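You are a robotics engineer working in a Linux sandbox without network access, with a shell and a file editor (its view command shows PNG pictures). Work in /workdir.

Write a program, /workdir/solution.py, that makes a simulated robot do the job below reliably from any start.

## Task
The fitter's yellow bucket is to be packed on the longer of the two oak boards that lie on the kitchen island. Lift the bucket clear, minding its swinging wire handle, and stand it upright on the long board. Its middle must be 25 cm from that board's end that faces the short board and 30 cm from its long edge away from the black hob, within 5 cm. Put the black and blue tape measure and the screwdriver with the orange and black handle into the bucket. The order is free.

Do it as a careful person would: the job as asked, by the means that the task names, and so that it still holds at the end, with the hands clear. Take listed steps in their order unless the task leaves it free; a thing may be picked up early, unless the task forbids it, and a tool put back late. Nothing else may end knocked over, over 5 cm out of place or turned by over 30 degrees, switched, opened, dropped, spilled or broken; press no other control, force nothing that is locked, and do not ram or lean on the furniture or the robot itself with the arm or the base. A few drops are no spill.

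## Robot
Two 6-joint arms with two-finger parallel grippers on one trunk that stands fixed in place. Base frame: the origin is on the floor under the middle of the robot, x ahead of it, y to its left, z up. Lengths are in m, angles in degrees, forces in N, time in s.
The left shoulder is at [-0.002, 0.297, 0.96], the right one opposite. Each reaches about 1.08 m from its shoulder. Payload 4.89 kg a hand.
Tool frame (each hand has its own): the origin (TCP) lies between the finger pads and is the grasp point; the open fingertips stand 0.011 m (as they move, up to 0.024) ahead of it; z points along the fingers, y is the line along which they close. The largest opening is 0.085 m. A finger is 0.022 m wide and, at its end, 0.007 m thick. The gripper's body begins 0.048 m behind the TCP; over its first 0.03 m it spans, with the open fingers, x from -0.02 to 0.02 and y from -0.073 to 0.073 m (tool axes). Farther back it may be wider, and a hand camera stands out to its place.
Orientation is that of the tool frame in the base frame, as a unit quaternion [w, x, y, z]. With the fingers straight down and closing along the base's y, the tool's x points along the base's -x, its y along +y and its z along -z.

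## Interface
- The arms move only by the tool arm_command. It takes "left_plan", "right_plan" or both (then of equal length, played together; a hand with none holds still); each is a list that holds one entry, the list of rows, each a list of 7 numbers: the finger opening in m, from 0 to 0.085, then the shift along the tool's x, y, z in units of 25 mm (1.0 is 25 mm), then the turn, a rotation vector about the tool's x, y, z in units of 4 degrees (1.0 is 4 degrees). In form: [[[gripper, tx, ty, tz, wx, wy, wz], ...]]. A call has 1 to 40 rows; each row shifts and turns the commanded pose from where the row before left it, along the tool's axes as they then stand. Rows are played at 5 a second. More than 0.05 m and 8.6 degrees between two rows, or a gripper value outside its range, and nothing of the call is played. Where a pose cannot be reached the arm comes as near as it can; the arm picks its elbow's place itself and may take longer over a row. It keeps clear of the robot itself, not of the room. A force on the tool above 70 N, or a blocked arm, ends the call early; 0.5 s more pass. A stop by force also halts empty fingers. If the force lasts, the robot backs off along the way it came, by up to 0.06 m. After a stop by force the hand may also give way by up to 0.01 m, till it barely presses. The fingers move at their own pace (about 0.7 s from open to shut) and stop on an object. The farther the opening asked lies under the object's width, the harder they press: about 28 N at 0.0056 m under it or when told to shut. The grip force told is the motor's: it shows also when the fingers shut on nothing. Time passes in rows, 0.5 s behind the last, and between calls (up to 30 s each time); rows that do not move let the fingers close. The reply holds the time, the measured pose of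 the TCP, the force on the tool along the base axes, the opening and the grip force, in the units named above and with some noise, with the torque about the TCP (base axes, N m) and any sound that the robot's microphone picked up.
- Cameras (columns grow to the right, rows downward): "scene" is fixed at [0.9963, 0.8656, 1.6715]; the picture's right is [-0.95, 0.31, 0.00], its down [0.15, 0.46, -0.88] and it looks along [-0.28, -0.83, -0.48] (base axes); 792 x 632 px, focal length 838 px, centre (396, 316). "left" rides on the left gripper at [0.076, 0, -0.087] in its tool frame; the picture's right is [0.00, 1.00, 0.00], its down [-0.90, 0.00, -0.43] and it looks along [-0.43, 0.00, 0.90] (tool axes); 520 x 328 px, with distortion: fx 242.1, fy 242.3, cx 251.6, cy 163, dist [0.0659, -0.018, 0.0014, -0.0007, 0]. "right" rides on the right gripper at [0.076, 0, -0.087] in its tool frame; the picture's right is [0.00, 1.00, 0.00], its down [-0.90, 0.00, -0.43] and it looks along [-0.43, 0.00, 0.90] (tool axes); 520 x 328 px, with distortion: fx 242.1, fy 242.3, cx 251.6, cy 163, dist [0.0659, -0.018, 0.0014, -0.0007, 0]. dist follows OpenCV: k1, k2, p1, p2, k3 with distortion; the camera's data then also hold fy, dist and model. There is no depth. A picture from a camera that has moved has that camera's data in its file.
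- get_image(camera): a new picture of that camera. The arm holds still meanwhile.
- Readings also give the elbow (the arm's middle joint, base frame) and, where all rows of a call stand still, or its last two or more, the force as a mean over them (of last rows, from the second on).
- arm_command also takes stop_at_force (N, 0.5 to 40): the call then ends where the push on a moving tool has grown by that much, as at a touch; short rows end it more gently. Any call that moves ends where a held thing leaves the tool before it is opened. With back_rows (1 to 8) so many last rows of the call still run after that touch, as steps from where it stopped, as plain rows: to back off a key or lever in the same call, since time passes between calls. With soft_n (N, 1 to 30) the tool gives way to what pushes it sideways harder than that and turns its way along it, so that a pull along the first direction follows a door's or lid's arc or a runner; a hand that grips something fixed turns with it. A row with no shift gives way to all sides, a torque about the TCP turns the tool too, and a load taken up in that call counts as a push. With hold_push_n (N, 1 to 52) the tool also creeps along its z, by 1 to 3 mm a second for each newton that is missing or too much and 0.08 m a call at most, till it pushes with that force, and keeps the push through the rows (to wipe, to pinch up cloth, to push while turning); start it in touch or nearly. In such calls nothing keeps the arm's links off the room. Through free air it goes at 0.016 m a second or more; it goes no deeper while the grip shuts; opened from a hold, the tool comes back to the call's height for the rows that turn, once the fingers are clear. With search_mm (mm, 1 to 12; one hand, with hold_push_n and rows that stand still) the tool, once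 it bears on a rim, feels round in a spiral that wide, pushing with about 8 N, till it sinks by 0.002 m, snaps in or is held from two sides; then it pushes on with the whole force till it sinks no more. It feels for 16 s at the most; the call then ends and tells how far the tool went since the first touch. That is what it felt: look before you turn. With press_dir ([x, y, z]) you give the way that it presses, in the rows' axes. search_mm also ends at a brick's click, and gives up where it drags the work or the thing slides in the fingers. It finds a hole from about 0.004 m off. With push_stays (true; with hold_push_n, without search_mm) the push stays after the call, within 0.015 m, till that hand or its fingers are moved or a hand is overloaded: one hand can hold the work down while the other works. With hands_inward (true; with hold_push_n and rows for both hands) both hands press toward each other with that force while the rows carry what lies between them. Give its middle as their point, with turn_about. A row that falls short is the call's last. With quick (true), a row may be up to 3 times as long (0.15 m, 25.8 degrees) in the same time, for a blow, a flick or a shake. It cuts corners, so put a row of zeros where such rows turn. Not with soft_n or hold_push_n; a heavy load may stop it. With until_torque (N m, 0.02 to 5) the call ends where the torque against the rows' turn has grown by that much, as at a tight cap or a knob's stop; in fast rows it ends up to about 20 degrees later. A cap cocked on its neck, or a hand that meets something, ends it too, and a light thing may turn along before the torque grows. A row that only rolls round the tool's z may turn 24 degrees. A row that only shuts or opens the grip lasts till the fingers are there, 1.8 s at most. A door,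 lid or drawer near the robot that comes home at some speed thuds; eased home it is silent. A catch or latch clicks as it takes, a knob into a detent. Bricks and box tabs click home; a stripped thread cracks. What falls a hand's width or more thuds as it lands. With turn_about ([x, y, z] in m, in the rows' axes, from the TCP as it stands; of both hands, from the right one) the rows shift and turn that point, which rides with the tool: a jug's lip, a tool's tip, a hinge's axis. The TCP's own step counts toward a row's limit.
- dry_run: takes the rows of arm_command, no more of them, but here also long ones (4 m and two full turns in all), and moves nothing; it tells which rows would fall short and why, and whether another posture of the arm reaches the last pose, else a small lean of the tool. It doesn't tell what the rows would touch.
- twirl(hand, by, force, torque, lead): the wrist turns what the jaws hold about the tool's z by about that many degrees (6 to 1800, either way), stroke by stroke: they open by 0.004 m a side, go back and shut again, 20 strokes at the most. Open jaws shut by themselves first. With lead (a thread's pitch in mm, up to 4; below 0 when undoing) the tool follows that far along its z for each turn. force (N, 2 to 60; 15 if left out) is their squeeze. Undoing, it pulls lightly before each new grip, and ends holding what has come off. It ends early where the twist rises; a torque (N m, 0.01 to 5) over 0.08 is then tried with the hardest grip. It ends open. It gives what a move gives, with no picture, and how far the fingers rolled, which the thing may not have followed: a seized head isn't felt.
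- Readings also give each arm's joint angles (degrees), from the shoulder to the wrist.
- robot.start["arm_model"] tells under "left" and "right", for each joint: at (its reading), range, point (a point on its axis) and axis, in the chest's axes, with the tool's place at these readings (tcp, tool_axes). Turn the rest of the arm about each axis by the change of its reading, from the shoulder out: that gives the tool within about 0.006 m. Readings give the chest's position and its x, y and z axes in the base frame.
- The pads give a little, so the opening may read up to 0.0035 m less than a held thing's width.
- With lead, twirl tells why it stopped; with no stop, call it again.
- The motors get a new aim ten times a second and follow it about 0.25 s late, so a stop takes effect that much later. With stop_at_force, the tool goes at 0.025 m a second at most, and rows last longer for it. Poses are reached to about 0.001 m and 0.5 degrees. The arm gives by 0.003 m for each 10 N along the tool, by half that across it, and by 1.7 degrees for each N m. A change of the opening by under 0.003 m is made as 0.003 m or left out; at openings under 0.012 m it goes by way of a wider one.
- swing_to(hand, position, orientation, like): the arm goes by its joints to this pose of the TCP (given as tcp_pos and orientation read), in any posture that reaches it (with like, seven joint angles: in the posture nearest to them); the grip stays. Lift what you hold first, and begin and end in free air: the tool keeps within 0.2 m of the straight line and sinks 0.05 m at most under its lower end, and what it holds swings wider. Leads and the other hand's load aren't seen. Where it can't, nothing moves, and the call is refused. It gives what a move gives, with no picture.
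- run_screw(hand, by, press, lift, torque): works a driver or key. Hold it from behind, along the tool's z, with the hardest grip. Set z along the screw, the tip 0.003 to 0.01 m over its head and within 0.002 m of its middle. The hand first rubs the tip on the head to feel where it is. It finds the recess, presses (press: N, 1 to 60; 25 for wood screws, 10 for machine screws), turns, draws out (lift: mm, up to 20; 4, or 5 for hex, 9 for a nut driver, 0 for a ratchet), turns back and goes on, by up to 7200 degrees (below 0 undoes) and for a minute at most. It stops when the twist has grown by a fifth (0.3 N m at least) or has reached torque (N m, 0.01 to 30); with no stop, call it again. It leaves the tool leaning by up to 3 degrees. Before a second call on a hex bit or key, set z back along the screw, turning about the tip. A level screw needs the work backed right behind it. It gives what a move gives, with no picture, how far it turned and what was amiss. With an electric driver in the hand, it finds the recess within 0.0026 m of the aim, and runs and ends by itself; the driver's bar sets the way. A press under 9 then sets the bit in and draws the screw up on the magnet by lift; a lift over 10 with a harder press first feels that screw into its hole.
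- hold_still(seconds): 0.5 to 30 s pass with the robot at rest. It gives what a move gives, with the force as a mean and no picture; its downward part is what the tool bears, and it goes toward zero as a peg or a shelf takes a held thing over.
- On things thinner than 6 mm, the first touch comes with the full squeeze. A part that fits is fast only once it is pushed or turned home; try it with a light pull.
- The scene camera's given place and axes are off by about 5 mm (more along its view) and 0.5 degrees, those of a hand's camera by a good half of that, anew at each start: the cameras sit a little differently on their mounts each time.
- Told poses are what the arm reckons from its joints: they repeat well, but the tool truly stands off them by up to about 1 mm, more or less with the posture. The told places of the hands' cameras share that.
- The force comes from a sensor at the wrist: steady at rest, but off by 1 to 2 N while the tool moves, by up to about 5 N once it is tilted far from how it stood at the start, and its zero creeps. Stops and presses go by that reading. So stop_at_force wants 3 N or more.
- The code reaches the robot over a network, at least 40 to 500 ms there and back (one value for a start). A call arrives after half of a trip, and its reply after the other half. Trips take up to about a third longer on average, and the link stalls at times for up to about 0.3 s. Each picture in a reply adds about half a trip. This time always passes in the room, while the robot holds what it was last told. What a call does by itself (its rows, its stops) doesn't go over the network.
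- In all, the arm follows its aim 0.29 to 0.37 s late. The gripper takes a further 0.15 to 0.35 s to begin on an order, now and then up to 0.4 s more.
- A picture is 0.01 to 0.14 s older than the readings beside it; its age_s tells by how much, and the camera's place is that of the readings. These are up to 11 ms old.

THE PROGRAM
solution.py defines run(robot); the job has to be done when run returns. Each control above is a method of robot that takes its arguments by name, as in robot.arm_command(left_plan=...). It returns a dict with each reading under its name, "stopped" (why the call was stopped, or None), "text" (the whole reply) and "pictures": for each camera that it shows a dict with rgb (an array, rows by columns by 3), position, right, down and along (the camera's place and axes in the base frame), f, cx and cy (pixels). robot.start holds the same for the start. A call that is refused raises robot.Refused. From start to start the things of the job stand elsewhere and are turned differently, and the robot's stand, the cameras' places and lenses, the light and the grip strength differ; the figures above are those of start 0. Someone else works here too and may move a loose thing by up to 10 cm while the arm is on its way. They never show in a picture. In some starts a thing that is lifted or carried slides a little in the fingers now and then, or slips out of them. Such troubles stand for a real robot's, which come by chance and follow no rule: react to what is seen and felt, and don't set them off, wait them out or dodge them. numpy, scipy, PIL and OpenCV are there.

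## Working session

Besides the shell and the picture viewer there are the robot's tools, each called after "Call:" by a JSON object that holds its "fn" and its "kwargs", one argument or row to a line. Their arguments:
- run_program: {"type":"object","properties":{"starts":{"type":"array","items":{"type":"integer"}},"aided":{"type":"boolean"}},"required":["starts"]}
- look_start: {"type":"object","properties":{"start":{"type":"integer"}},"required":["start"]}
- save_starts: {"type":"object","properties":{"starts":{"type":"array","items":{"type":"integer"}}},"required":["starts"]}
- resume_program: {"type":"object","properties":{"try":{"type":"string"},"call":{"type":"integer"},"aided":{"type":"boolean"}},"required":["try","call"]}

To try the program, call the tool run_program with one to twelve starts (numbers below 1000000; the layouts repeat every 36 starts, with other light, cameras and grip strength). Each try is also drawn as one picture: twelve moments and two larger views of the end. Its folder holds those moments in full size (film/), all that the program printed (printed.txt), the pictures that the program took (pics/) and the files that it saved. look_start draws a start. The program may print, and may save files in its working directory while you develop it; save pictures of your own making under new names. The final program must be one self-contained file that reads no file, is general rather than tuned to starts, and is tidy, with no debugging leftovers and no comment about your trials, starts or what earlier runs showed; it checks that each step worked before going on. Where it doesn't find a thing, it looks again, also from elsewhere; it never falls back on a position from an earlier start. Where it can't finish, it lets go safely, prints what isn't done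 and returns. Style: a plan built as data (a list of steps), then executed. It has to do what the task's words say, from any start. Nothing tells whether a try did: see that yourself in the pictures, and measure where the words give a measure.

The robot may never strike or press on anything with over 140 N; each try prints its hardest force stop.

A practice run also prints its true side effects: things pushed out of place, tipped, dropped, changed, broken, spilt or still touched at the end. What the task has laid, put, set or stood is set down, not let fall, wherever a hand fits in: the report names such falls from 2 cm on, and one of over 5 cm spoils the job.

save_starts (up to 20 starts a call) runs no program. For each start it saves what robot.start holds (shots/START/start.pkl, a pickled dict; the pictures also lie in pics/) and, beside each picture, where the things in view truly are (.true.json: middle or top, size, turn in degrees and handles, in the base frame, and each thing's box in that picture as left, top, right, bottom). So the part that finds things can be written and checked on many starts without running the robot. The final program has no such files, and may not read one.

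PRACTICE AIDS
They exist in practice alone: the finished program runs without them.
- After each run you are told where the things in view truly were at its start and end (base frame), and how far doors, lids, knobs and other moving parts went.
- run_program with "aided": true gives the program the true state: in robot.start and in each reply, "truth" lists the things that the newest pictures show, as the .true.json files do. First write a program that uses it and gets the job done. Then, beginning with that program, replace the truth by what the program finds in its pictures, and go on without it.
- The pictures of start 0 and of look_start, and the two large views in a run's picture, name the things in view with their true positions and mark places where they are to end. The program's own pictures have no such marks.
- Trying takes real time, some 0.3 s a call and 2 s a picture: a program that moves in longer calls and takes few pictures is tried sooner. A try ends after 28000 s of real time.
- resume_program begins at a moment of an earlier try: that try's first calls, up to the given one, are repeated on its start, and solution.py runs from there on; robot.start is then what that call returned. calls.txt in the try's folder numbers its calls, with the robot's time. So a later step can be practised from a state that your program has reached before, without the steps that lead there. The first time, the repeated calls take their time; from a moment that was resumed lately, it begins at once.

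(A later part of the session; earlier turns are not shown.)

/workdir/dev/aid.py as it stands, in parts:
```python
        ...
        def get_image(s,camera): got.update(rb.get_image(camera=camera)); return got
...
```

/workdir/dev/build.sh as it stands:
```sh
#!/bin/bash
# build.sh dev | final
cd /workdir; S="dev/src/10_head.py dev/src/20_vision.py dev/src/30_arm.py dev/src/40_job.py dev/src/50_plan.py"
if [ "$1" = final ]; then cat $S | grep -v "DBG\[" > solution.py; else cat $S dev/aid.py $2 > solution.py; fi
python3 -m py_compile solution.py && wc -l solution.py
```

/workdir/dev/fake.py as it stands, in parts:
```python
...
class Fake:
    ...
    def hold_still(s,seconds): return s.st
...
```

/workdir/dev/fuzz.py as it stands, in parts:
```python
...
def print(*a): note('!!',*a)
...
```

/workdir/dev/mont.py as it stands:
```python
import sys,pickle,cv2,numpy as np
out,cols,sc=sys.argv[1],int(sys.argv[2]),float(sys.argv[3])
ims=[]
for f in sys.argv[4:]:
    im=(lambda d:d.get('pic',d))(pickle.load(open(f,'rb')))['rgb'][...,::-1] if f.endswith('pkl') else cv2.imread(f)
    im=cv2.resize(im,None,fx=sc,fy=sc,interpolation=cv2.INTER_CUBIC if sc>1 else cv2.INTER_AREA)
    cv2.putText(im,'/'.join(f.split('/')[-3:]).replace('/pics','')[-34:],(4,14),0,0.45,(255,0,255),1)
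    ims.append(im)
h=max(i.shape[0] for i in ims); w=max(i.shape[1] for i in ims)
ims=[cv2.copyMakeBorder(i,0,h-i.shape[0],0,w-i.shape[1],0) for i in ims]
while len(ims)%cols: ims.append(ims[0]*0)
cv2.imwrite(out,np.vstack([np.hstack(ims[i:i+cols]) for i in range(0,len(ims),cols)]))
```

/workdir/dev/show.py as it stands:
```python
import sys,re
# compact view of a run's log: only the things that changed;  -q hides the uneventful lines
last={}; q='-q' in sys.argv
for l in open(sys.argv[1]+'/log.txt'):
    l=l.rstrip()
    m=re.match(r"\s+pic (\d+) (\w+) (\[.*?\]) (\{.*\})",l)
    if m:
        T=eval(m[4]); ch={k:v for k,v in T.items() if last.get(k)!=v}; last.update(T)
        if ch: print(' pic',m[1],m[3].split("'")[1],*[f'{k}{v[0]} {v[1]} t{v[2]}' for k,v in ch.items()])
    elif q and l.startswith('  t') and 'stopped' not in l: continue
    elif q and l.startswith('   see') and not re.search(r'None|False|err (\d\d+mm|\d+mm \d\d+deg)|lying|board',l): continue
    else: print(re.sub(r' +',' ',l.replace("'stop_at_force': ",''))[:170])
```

View /tmp/m.png

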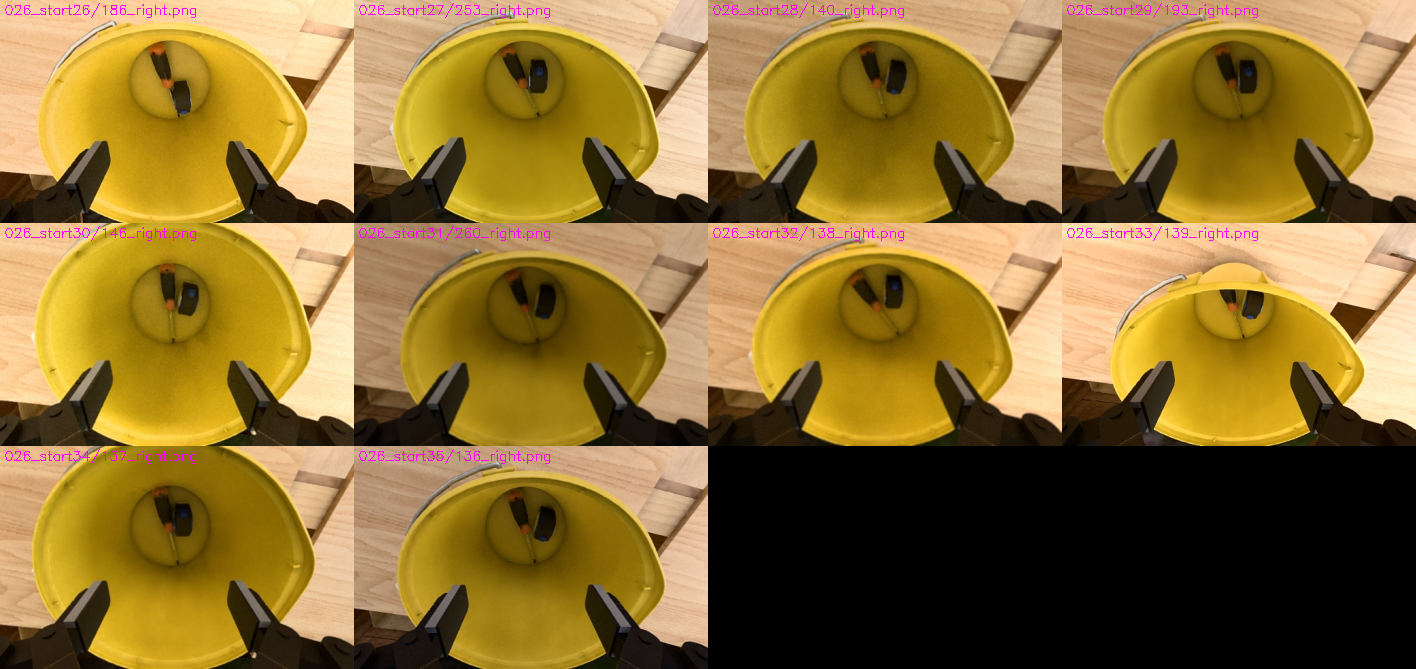

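View /workdir/runs/026_start31/film.png

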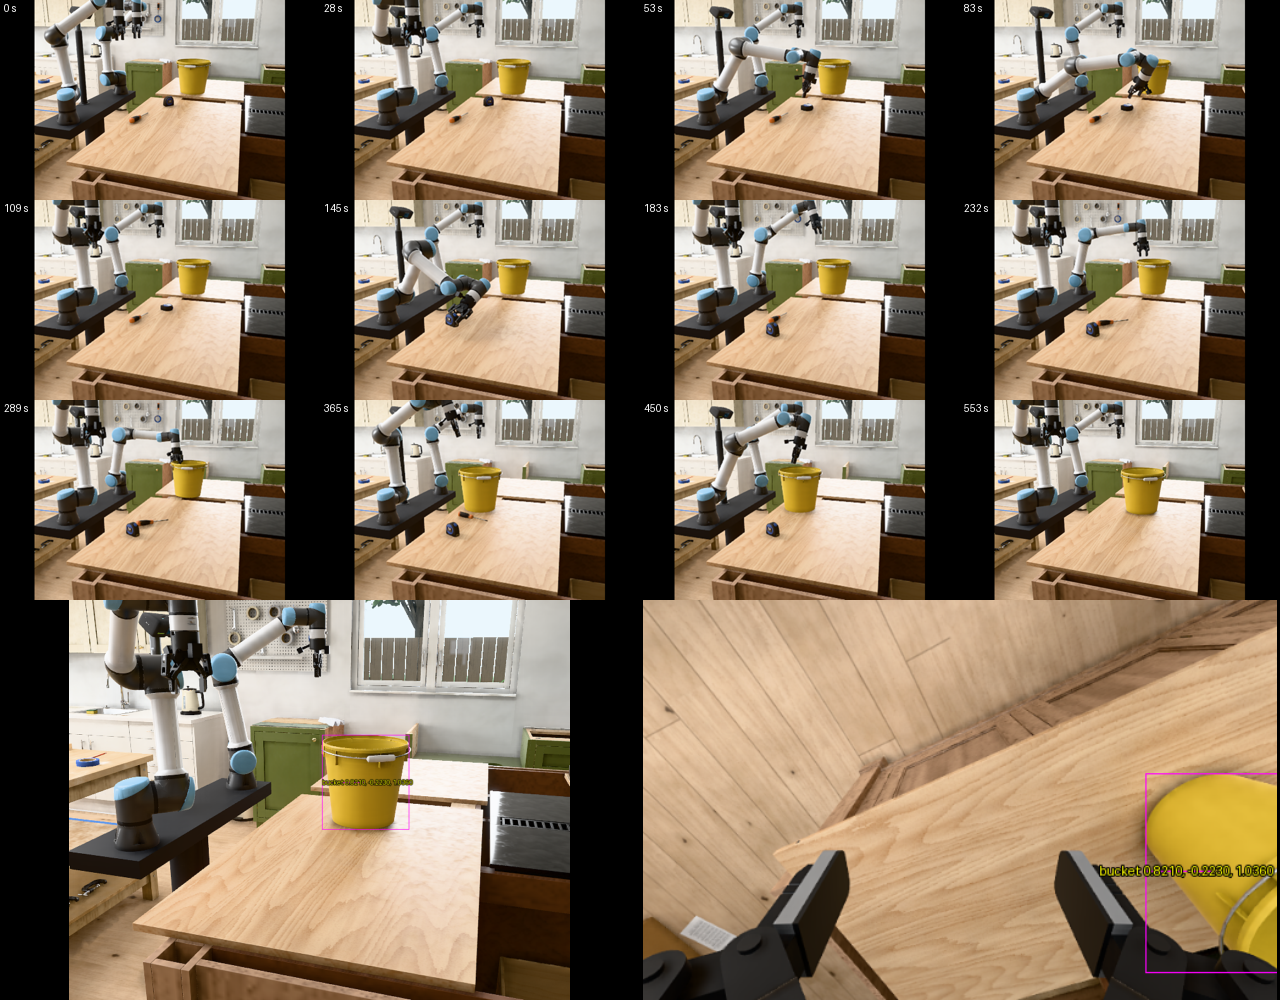

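```bash
cd /workdir; cp solution.py dev/final_v6.py; cat > solution.py <<'EOF'
def run(robot):
    s = robot.start
    print(s["stopped"])
    print([l for l in s["text"].split("\n") if "right" not in l.split(":")[0]][:14])
    for _ in range(2):
        s = robot.hold_still(seconds=0.5)
        print({k: s[k] for k in ("t", "left_tcp_pos", "left_contact_force", "left_moment", "left_opening", "left_finger_force")})
    robot.get_image(camera="scene"); robot.get_image(camera="left")
EOF
python3 dev/mont.py /tmp/m.png 3 0.85 runs/026_start31/pics/{119,122,138,147,151}_left.png runs/026_start31/pics/166_right.png
```

```text
(no output)
```

Call:
{"fn": "resume_program", "kwargs": {
  "try": "026_start31",
  "call": 98
}}

```text
start 31: the program ran to its end; ended at 251 s after 4 calls; force stops 0; side effects: site bucket is still touched; picture: runs/027_start31/film.png
truly, at the start (base frame, m): bucket middle [0.8, 0.29, 1.036], turned 0.0 degrees; long oak board top [0.85, -0.516, 0.904], turned -90.0 degrees; tape measure middle [0.713, -0.16, 0.937], turned 48.0 degrees; cross screwdriver middle [0.617, -0.467, 0.919], turned 81.0 degrees
truly, at the end (base frame, m): bucket middle [0.78, 0.201, 1.047], turned 7.0 degrees; long oak board top [0.85, -0.516, 0.904], turned -90.0 degrees; tape measure middle [0.673, -0.711, 0.937], turned -26.0 degrees; cross screwdriver middle [0.721, -0.525, 0.919], turned 45.0 degrees; bucket handle middle [0.797, 0.056, 1.133], turned to 93.0 degrees (shut 93.0, open -93.0); short oak shelf board middle [0.868, 0.5, 0.895], turned -90.0 degrees
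truly, parts that move: right island door turns from 0 (shut) to 100 (open) degrees: 0 at the start, 0 to 0 on the way, 0 at the end; bucket handle turns from 93 (shut) to -93 (open) degrees: 93 at the start, 93 to 93 on the way, 93 at the end
stopped in row 13 (left hand): the held thing left the tool; the commanded pose is now the measured one
['t: 248.0', 'left_tcp_pos: [0.6678, 0.2592, 1.188]', 'left_orientation: [0.03, -0.456, 0.887, -0.065]', 'left_contact_force: [-0.2, -0.9, -0.3]', 'left_moment: [-0.09, -0.01, -0.09]', 'left_opening: 0.0099', 'left_finger_force: 19.6', 'left_joint angles: [0.6, 12.6, 0.0, 71.4, 90.5, 85.1, 55.2]', 'left_elbow: [0.1521, 0.4119, 1.3748]', "left joints allow a turn about the tool's z of: [230.0, -120.0]", 'chest position: [-0.0001, 0.0, 0.9601]', 'chest axes: [[1.0, -0.0001, 0.0], [0.0001, 1.0, 0.0001], [0.0, -0.0001, 1.0]]', 'stopped in row 13 (left hand): the held thing left the tool; the commanded pose is now the measured one']
{'t': 249.1, 'left_tcp_pos': [0.668, 0.2596, 1.188], 'left_contact_force': [-0.4, -0.8, 0.1], 'left_moment': [-0.12, -0.01, -0.11], 'left_opening': 0.0099, 'left_finger_force': 20.0}
{'t': 250.2, 'left_tcp_pos': [0.668, 0.2596, 1.188], 'left_contact_force': [-0.2, -1.0, -0.1], 'left_moment': [-0.08, 0.0, -0.1], 'left_opening': 0.0099, 'left_finger_force': 20.2}
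```

View /tmp/m.png

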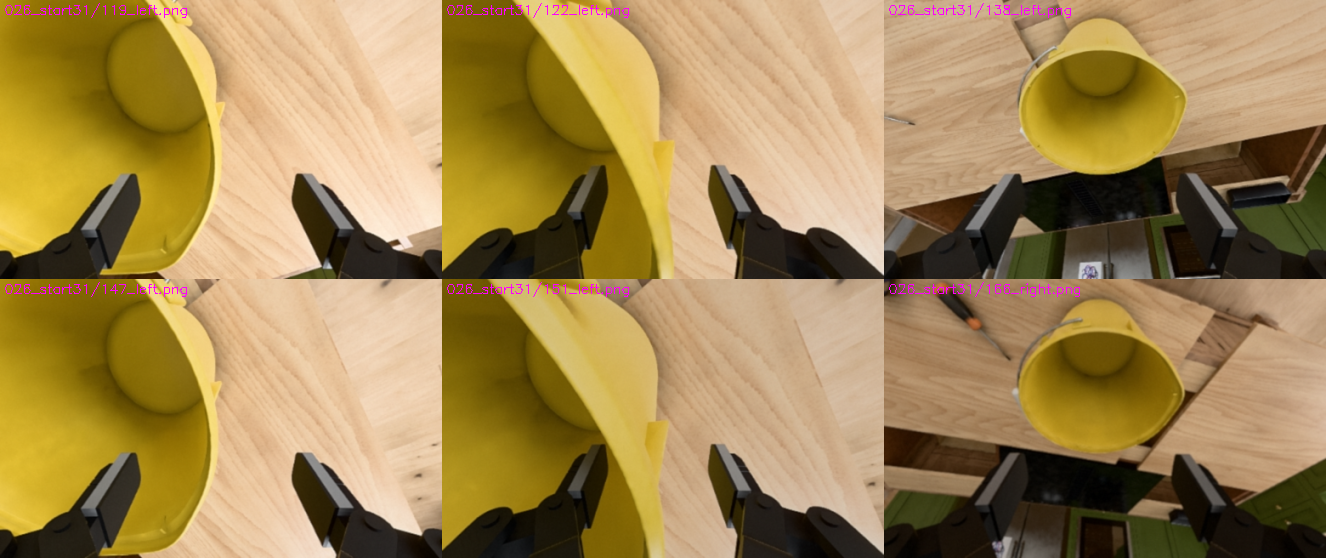

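```bash
cd /workdir; dev/build.sh final; md5sum solution.py dev/final_v6.py; python3 dev/show.py runs/021_start5 -q | grep -E 'FORCED|!!|bucket\[' | cut -c1-130 | head -20
```

```text
1467 solution.py
60f6e34fdfd189cc07ca5bbfdd5c4e33  solution.py
60f6e34fdfd189cc07ca5bbfdd5c4e33  dev/final_v6.py
 pic 0 locate_board bucket[0.8, 0.24, 1.036] 0.0 t0 tape m[0.564, -0.146, 0.937] -109.0 t1 cross [0.7, -0.426, 0.919] 13.0 t0
FORCED DROP bucket [0.611 0.038 1.182]
!! Could not lift the bucket to the long board's near corner: the bucket was halted on its way.
 pic 11 view bucket[0.73, -0.033, 1.036] 8.0 t0
 pic 16 view bucket[0.665, -0.246, 1.036] 31.0 t0
FORCED DROP bucket [ 0.598 -0.249 1.184]
!! Could not lift the bucket to its place: the bucket was halted on its way.
 pic 27 view bucket[0.735, -0.275, 1.036] 24.0 t0 tape m[0.705, -0.25, 0.941] -175.0 t1 cross [0.735, -0.278, 0.929] 23.0 t23
 pic 32 view bucket[0.814, -0.281, 1.036] 25.0 t0 tape m[0.783, -0.257, 0.941] -174.0 t1 cross [0.814, -0.284, 0.929] 24.0 t24
!! The packed bucket stands at its place.
```

Call:
{"fn": "run_program", "kwargs": {
  "starts": [1001,2002,3003,4004,5005,6006,7007,8008,9009,10010,11011,12012]
}}

```text
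start 1001: the program ran to its end; ended at 338 s after 115 calls; force stops 0; side effects: none; picture: runs/028_start1001/film.png
truly, at the start (base frame, m): bucket middle [0.8, 0.29, 1.036], turned 0.0 degrees; long oak board top [0.85, -0.516, 0.904], turned -90.0 degrees; tape measure middle [0.742, -0.126, 0.937], turned -123.0 degrees; cross screwdriver middle [0.786, -0.308, 0.919], turned -133.0 degrees
truly, at the end (base frame, m): bucket middle [0.812, -0.229, 1.036], turned 33.0 degrees; long oak board top [0.85, -0.516, 0.904], turned -90.0 degrees
truly, parts that move: right island door turns from 0 (shut) to 100 (open) degrees: 0 at the start, 0 to 0 on the way, 0 at the end; bucket handle turns from 93 (shut) to -93 (open) degrees: 93 at the start, 93 to 93 on the way, 93 at the end
The packed bucket stands at its place.

start 2002: the program ran to its end; ended at 386 s after 125 calls; force stops 0; side effects: none; picture: runs/028_start2002/film.png
truly, at the start (base frame, m): bucket middle [0.85, 0.24, 1.036], turned 0.0 degrees; long oak board top [0.9, -0.566, 0.904], turned -90.0 degrees; tape measure middle [0.723, -0.273, 0.937], turned 57.0 degrees; cross screwdriver middle [0.829, -0.158, 0.919], turned 13.0 degrees
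truly, at the end (base frame, m): bucket middle [0.864, -0.278, 1.036], turned 36.0 degrees; long oak board top [0.9, -0.566, 0.904], turned -90.0 degrees
truly, parts that move: right island door turns from 0 (shut) to 100 (open) degrees: 0 at the start, 0 to 0 on the way, 0 at the end; bucket handle turns from 93 (shut) to -93 (open) degrees: 93 at the start, 93 to 93 on the way, 93 at the end; middle island door turns from 0 (shut) to 100 (open) degrees: 0 at the start, 0 to 0 on the way, 0 at the end
Could not set the screwdriver aside: the screwdriver has slipped out of the right hand.
The packed bucket stands at its place.

start 3003: the program ran to its end; ended at 391 s after 140 calls; force stops 0; side effects: none; picture: runs/028_start3003/film.png
truly, at the start (base frame, m): bucket middle [0.8, 0.29, 1.036], turned 0.0 degrees; long oak board top [0.85, -0.516, 0.904], turned -90.0 degrees; tape measure middle [0.705, -0.098, 0.937], turned -43.0 degrees; cross screwdriver middle [0.588, -0.452, 0.919], turned -137.0 degrees
truly, at the end (base frame, m): bucket middle [0.818, -0.229, 1.036], turned 27.0 degrees
truly, parts that move: right island door turns from 0 (shut) to 100 (open) degrees: 0 at the start, 0 to 0 on the way, 0 at the end; bucket handle turns from 93 (shut) to -93 (open) degrees: 93 at the start, 93 to 93 on the way, 93 at the end
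Could not put the screwdriver into the bucket: the screwdriver has slipped out of the right hand.
Could not put the screwdriver into the bucket: the screwdriver has slipped out of the right hand.
The packed bucket stands at its place.

start 4004: the program ran to its end; ended at 391 s after 125 calls; force stops 0; side effects: none; picture: runs/028_start4004/film.png
truly, at the start (base frame, m): bucket middle [0.8, 0.24, 1.036], turned 0.0 degrees; long oak board top [0.85, -0.566, 0.904], turned -90.0 degrees; tape measure middle [0.705, -0.146, 0.937], turned 52.0 degrees; cross screwdriver middle [0.655, -0.363, 0.919], turned -57.0 degrees
truly, at the end (base frame, m): bucket middle [0.819, -0.272, 1.036], turned 29.0 degrees; long oak board top [0.85, -0.566, 0.904], turned -90.0 degrees
truly, parts that move: right island door turns from 0 (shut) to 100 (open) degrees: 0 at the start, 0 to 0 on the way, 0 at the end; bucket handle turns from 93 (shut) to -93 (open) degrees: 93 at the start, 93 to 93 on the way, 93 at the end
Could not put the screwdriver into the bucket: the screwdriver has slipped out of the right hand.
The packed bucket stands at its place.

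start 5005: the program ran to its end; ended at 454 s after 163 calls; force stops 0; side effects: none; picture: runs/028_start5005/film.png
truly, at the start (base frame, m): bucket middle [0.85, 0.34, 1.036], turned 0.0 degrees; long oak board top [0.9, -0.466, 0.904], turned -90.0 degrees; tape measure middle [0.7, -0.12, 0.937], turned 161.0 degrees; cross screwdriver middle [0.716, -0.236, 0.919], turned -147.0 degrees
truly, at the end (base frame, m): bucket middle [0.864, -0.188, 1.036], turned 37.0 degrees; long oak board top [0.9, -0.466, 0.904], turned -90.0 degrees
truly, parts that move: bucket handle turns from 93 (shut) to -93 (open) degrees: 93 at the start, 93 to 93 on the way, 93 at the end
Could not set the tape measure aside: the tape measure has slipped out of the right hand.
Could not set the tape measure aside: the tape measure has slipped out of the right hand.
Could not put the screwdriver into the bucket: the screwdriver has slipped out of the right hand.
The packed bucket stands at its place.

start 6006: the program ran to its end; ended at 331 s after 116 calls; force stops 0; side effects: none; picture: runs/028_start6006/film.png
truly, at the start (base frame, m): bucket middle [0.8, 0.24, 1.036], turned 0.0 degrees; long oak board top [0.85, -0.566, 0.904], turned -90.0 degrees; tape measure middle [0.785, -0.186, 0.937], turned -92.0 degrees; cross screwdriver middle [0.607, -0.303, 0.919], turned -137.0 degrees
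truly, at the end (base frame, m): bucket middle [0.816, -0.29, 1.036], turned 20.0 degrees; long oak board top [0.85, -0.566, 0.904], turned -90.0 degrees
truly, parts that move: right island door turns from 0 (shut) to 100 (open) degrees: 0 at the start, 0 to 0 on the way, 0 at the end; bucket handle turns from 93 (shut) to -93 (open) degrees: 93 at the start, 93 to 93 on the way, 93 at the end
The packed bucket stands at its place.

start 7007: the program ran to its end; ended at 351 s after 125 calls; force stops 0; side effects: none; picture: runs/028_start7007/film.png
truly, at the start (base frame, m): bucket middle [0.8, 0.34, 1.036], turned 0.0 degrees; long oak board top [0.85, -0.466, 0.904], turned -90.0 degrees; tape measure middle [0.753, -0.041, 0.937], turned 149.0 degrees; cross screwdriver middle [0.598, -0.403, 0.919], turned -95.0 degrees
truly, at the end (base frame, m): bucket middle [0.818, -0.19, 1.036], turned 15.0 degrees; long oak board top [0.85, -0.466, 0.904], turned -90.0 degrees
truly, parts that move: bucket handle turns from 93 (shut) to -93 (open) degrees: 93 at the start, 93 to 93 on the way, 93 at the end
Could not set the screwdriver aside: the screwdriver has slipped out of the right hand.
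The packed bucket stands at its place.

start 8008: the program ran to its end; ended at 351 s after 112 calls; force stops 0; side effects: none; picture: runs/028_start8008/film.png
truly, at the start (base frame, m): bucket middle [0.85, 0.34, 1.036], turned 0.0 degrees; long oak board top [0.9, -0.466, 0.904], turned -90.0 degrees; tape measure middle [0.876, -0.036, 0.937], turned -52.0 degrees; cross screwdriver middle [0.695, -0.074, 0.919], turned -158.0 degrees
truly, at the end (base frame, m): bucket middle [0.862, -0.189, 1.036], turned 31.0 degrees; long oak board top [0.9, -0.466, 0.904], turned -90.0 degrees
truly, parts that move: bucket handle turns from 93 (shut) to -93 (open) degrees: 93 at the start, 93 to 93 on the way, 93 at the end; middle island door turns from 0 (shut) to 100 (open) degrees: 0 at the start, 0 to 0 on the way, 0 at the end; right island door turns from 0 (shut) to 100 (open) degrees: 0 at the start, 0 to 0 on the way, 0 at the end
The packed bucket stands at its place.

start 9009: the program ran to its end; ended at 312 s after 109 calls; force stops 0; side effects: none; picture: runs/028_start9009/film.png
truly, at the start (base frame, m): bucket middle [0.8, 0.29, 1.036], turned 0.0 degrees; long oak board top [0.85, -0.516, 0.904], turned -90.0 degrees; tape measure middle [0.695, -0.278, 0.937], turned 108.0 degrees; cross screwdriver middle [0.577, -0.22, 0.919], turned -109.0 degrees
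truly, at the end (base frame, m): bucket middle [0.82, -0.23, 1.036], turned 24.0 degrees; long oak board top [0.85, -0.516, 0.904], turned -90.0 degrees
truly, parts that move: right island door turns from 0 (shut) to 100 (open) degrees: 0 at the start, 0 to 0 on the way, 0 at the end; bucket handle turns from 93 (shut) to -93 (open) degrees: 93 at the start, 93 to 93 on the way, 93 at the end; middle island door turns from 0 (shut) to 100 (open) degrees: 0 at the start, 0 to 0 on the way, 0 at the end
The packed bucket stands at its place.

start 10010: the program ran to its end; ended at 335 s after 111 calls; force stops 0; side effects: none; picture: runs/028_start10010/film.png
truly, at the start (base frame, m): bucket middle [0.8, 0.34, 1.036], turned 0.0 degrees; long oak board top [0.85, -0.466, 0.904], turned -90.0 degrees; tape measure middle [0.74, 0.02, 0.937], turned 96.0 degrees; cross screwdriver middle [0.626, -0.375, 0.919], turned 43.0 degrees
truly, at the end (base frame, m): bucket middle [0.808, -0.183, 1.036], turned 31.0 degrees; long oak board top [0.85, -0.466, 0.904], turned -90.0 degrees
truly, parts that move: bucket handle turns from 93 (shut) to -93 (open) degrees: 93 at the start, 93 to 93 on the way, 93 at the end; middle island door turns from 0 (shut) to 100 (open) degrees: 0 at the start, 0 to 0 on the way, 0 at the end
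The packed bucket stands at its place.

start 11011: the program ran to its end; ended at 292 s after 107 calls; force stops 0; side effects: none; picture: runs/028_start11011/film.png
truly, at the start (base frame, m): bucket middle [0.8, 0.29, 1.036], turned 0.0 degrees; long oak board top [0.85, -0.516, 0.904], turned -90.0 degrees; tape measure middle [0.713, -0.16, 0.937], turned 48.0 degrees; cross screwdriver middle [0.617, -0.467, 0.919], turned 81.0 degrees
truly, at the end (base frame, m): bucket middle [0.813, -0.227, 1.036], turned 28.0 degrees; long oak board top [0.85, -0.516, 0.904], turned -90.0 degrees
truly, parts that move: right island door turns from 0 (shut) to 100 (open) degrees: 0 at the start, 0 to 0 on the way, 0 at the end; bucket handle turns from 93 (shut) to -93 (open) degrees: 93 at the start, 93 to 93 on the way, 93 at the end
The packed bucket stands at its place.

start 12012: the program ran to its end; ended at 543 s after 205 calls; force stops 0; side effects: none; picture: runs/028_start12012/film.png
truly, at the start (base frame, m): bucket middle [0.8, 0.29, 1.036], turned 0.0 degrees; long oak board top [0.85, -0.516, 0.904], turned -90.0 degrees; tape measure middle [0.718, -0.257, 0.937], turned 0.0 degrees; cross screwdriver middle [0.709, -0.062, 0.919], turned 73.0 degrees
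truly, at the end (base frame, m): bucket middle [0.815, -0.23, 1.036], turned 24.0 degrees; long oak board top [0.85, -0.516, 0.904], turned -90.0 degrees
truly, parts that move: bucket handle turns from 93 (shut) to -93 (open) degrees: 93 at the start, 93 to 93 on the way, 93 at the end; middle island door turns from 0 (shut) to 100 (open) degrees: 0 at the start, 0 to 0 on the way, 0 at the end
Could not set the screwdriver aside: the screwdriver has slipped out of the right hand.
Could not set the screwdriver aside: the screwdriver has slipped out of the right hand.
Could not set the screwdriver aside: the screwdriver has slipped out of the right hand.
Could not set the screwdriver aside: the screwdriver has slipped out of the right hand.
Could not put the tape measure into the bucket: the tape measure has slipped out of the right hand.
Could not put the tape measure into the bucket: the tape measure has slipped out of the right hand.
The packed bucket stands at its place.
```

```bash
cd /workdir; L="1001 2002 3003 4004 5005 6006 7007 8008 9009 10010 11011 12012"; python3 dev/mont.py /tmp/m.png 4 0.68 $(for s in $L; do ls runs/028_start$s/pics/*.png | tail -1; done); python3 - <<'EOF'
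import numpy as np,glob
D={1001:(.85,-.516,.812,-.229),2002:(.9,-.566,.864,-.278),3003:(.85,-.516,.818,-.229),4004:(.85,-.566,.819,-.272),5005:(.9,-.466,.864,-.188),6006:(.85,-.566,.816,-.29),7007:(.85,-.466,.818,-.19),8008:(.9,-.466,.862,-.189),9009:(.85,-.516,.82,-.23),10010:(.85,-.466,.808,-.183),11011:(.85,-.516,.813,-.227),12012:(.85,-.516,.815,-.23)}
print({k:round(1e3*np.hypot(x-bx+.035,y-by-.281)) for k,(bx,by,x,y) in D.items()})
n=[open(f).read().count('slipped out') for f in glob.glob('runs/02[568]_start*/printed.txt')]
print(len(n),'tries; slips',sum(n),'in',sum(x>0 for x in n))
EOF
cat runs/02[568]_start*/printed.txt | grep -v slipped | sort | uniq -c; md5sum solution.py runs/028_start1001/solution.py runs/025_start18/solution.py; python3 dev/lint.py
```

```text
{1001: 7, 2002: 7, 3003: 7, 4004: 14, 5005: 3, 6006: 5, 7007: 6, 8008: 5, 9009: 7, 10010: 7, 11011: 8, 12012: 5}
30 tries; slips 42 in 14
      1 Could not lift the bucket to the long board's near corner: the bucket was halted on its way.
     30 The packed bucket stands at its place.
60f6e34fdfd189cc07ca5bbfdd5c4e33  solution.py
60f6e34fdfd189cc07ca5bbfdd5c4e33  runs/028_start1001/solution.py
60f6e34fdfd189cc07ca5bbfdd5c4e33  runs/025_start18/solution.py
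```

View /tmp/m.png

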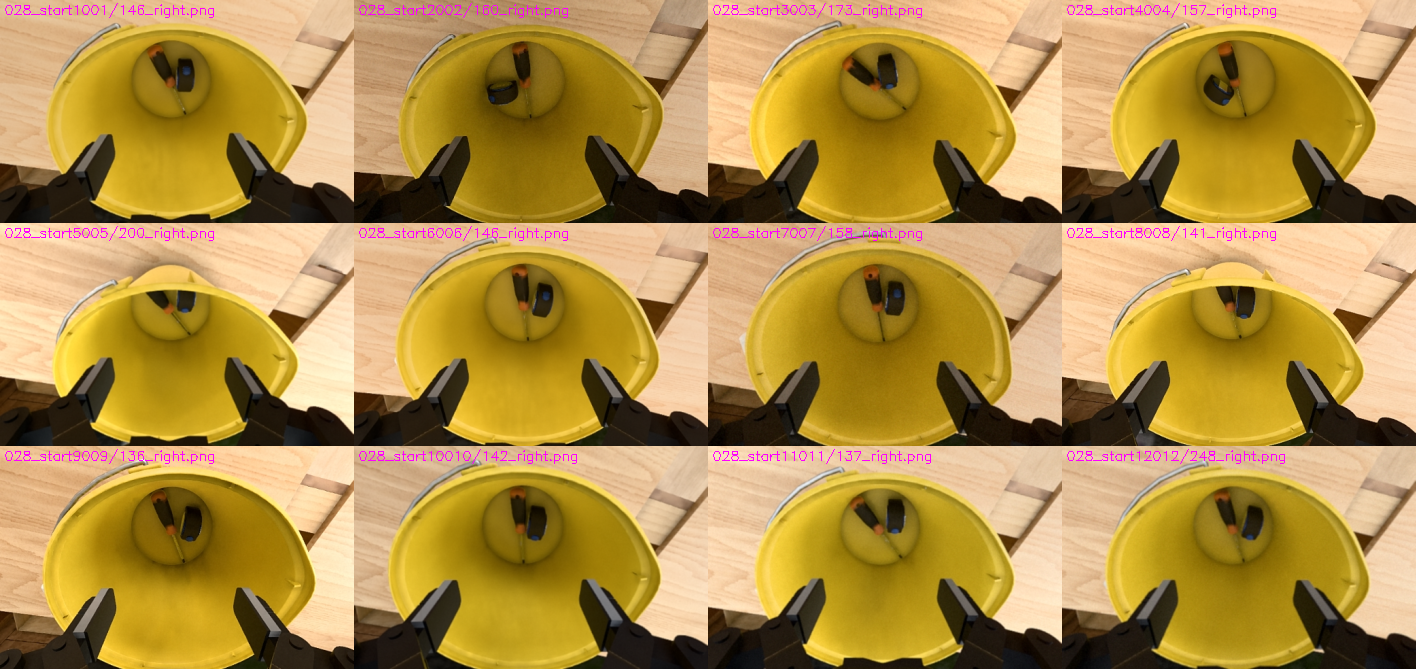

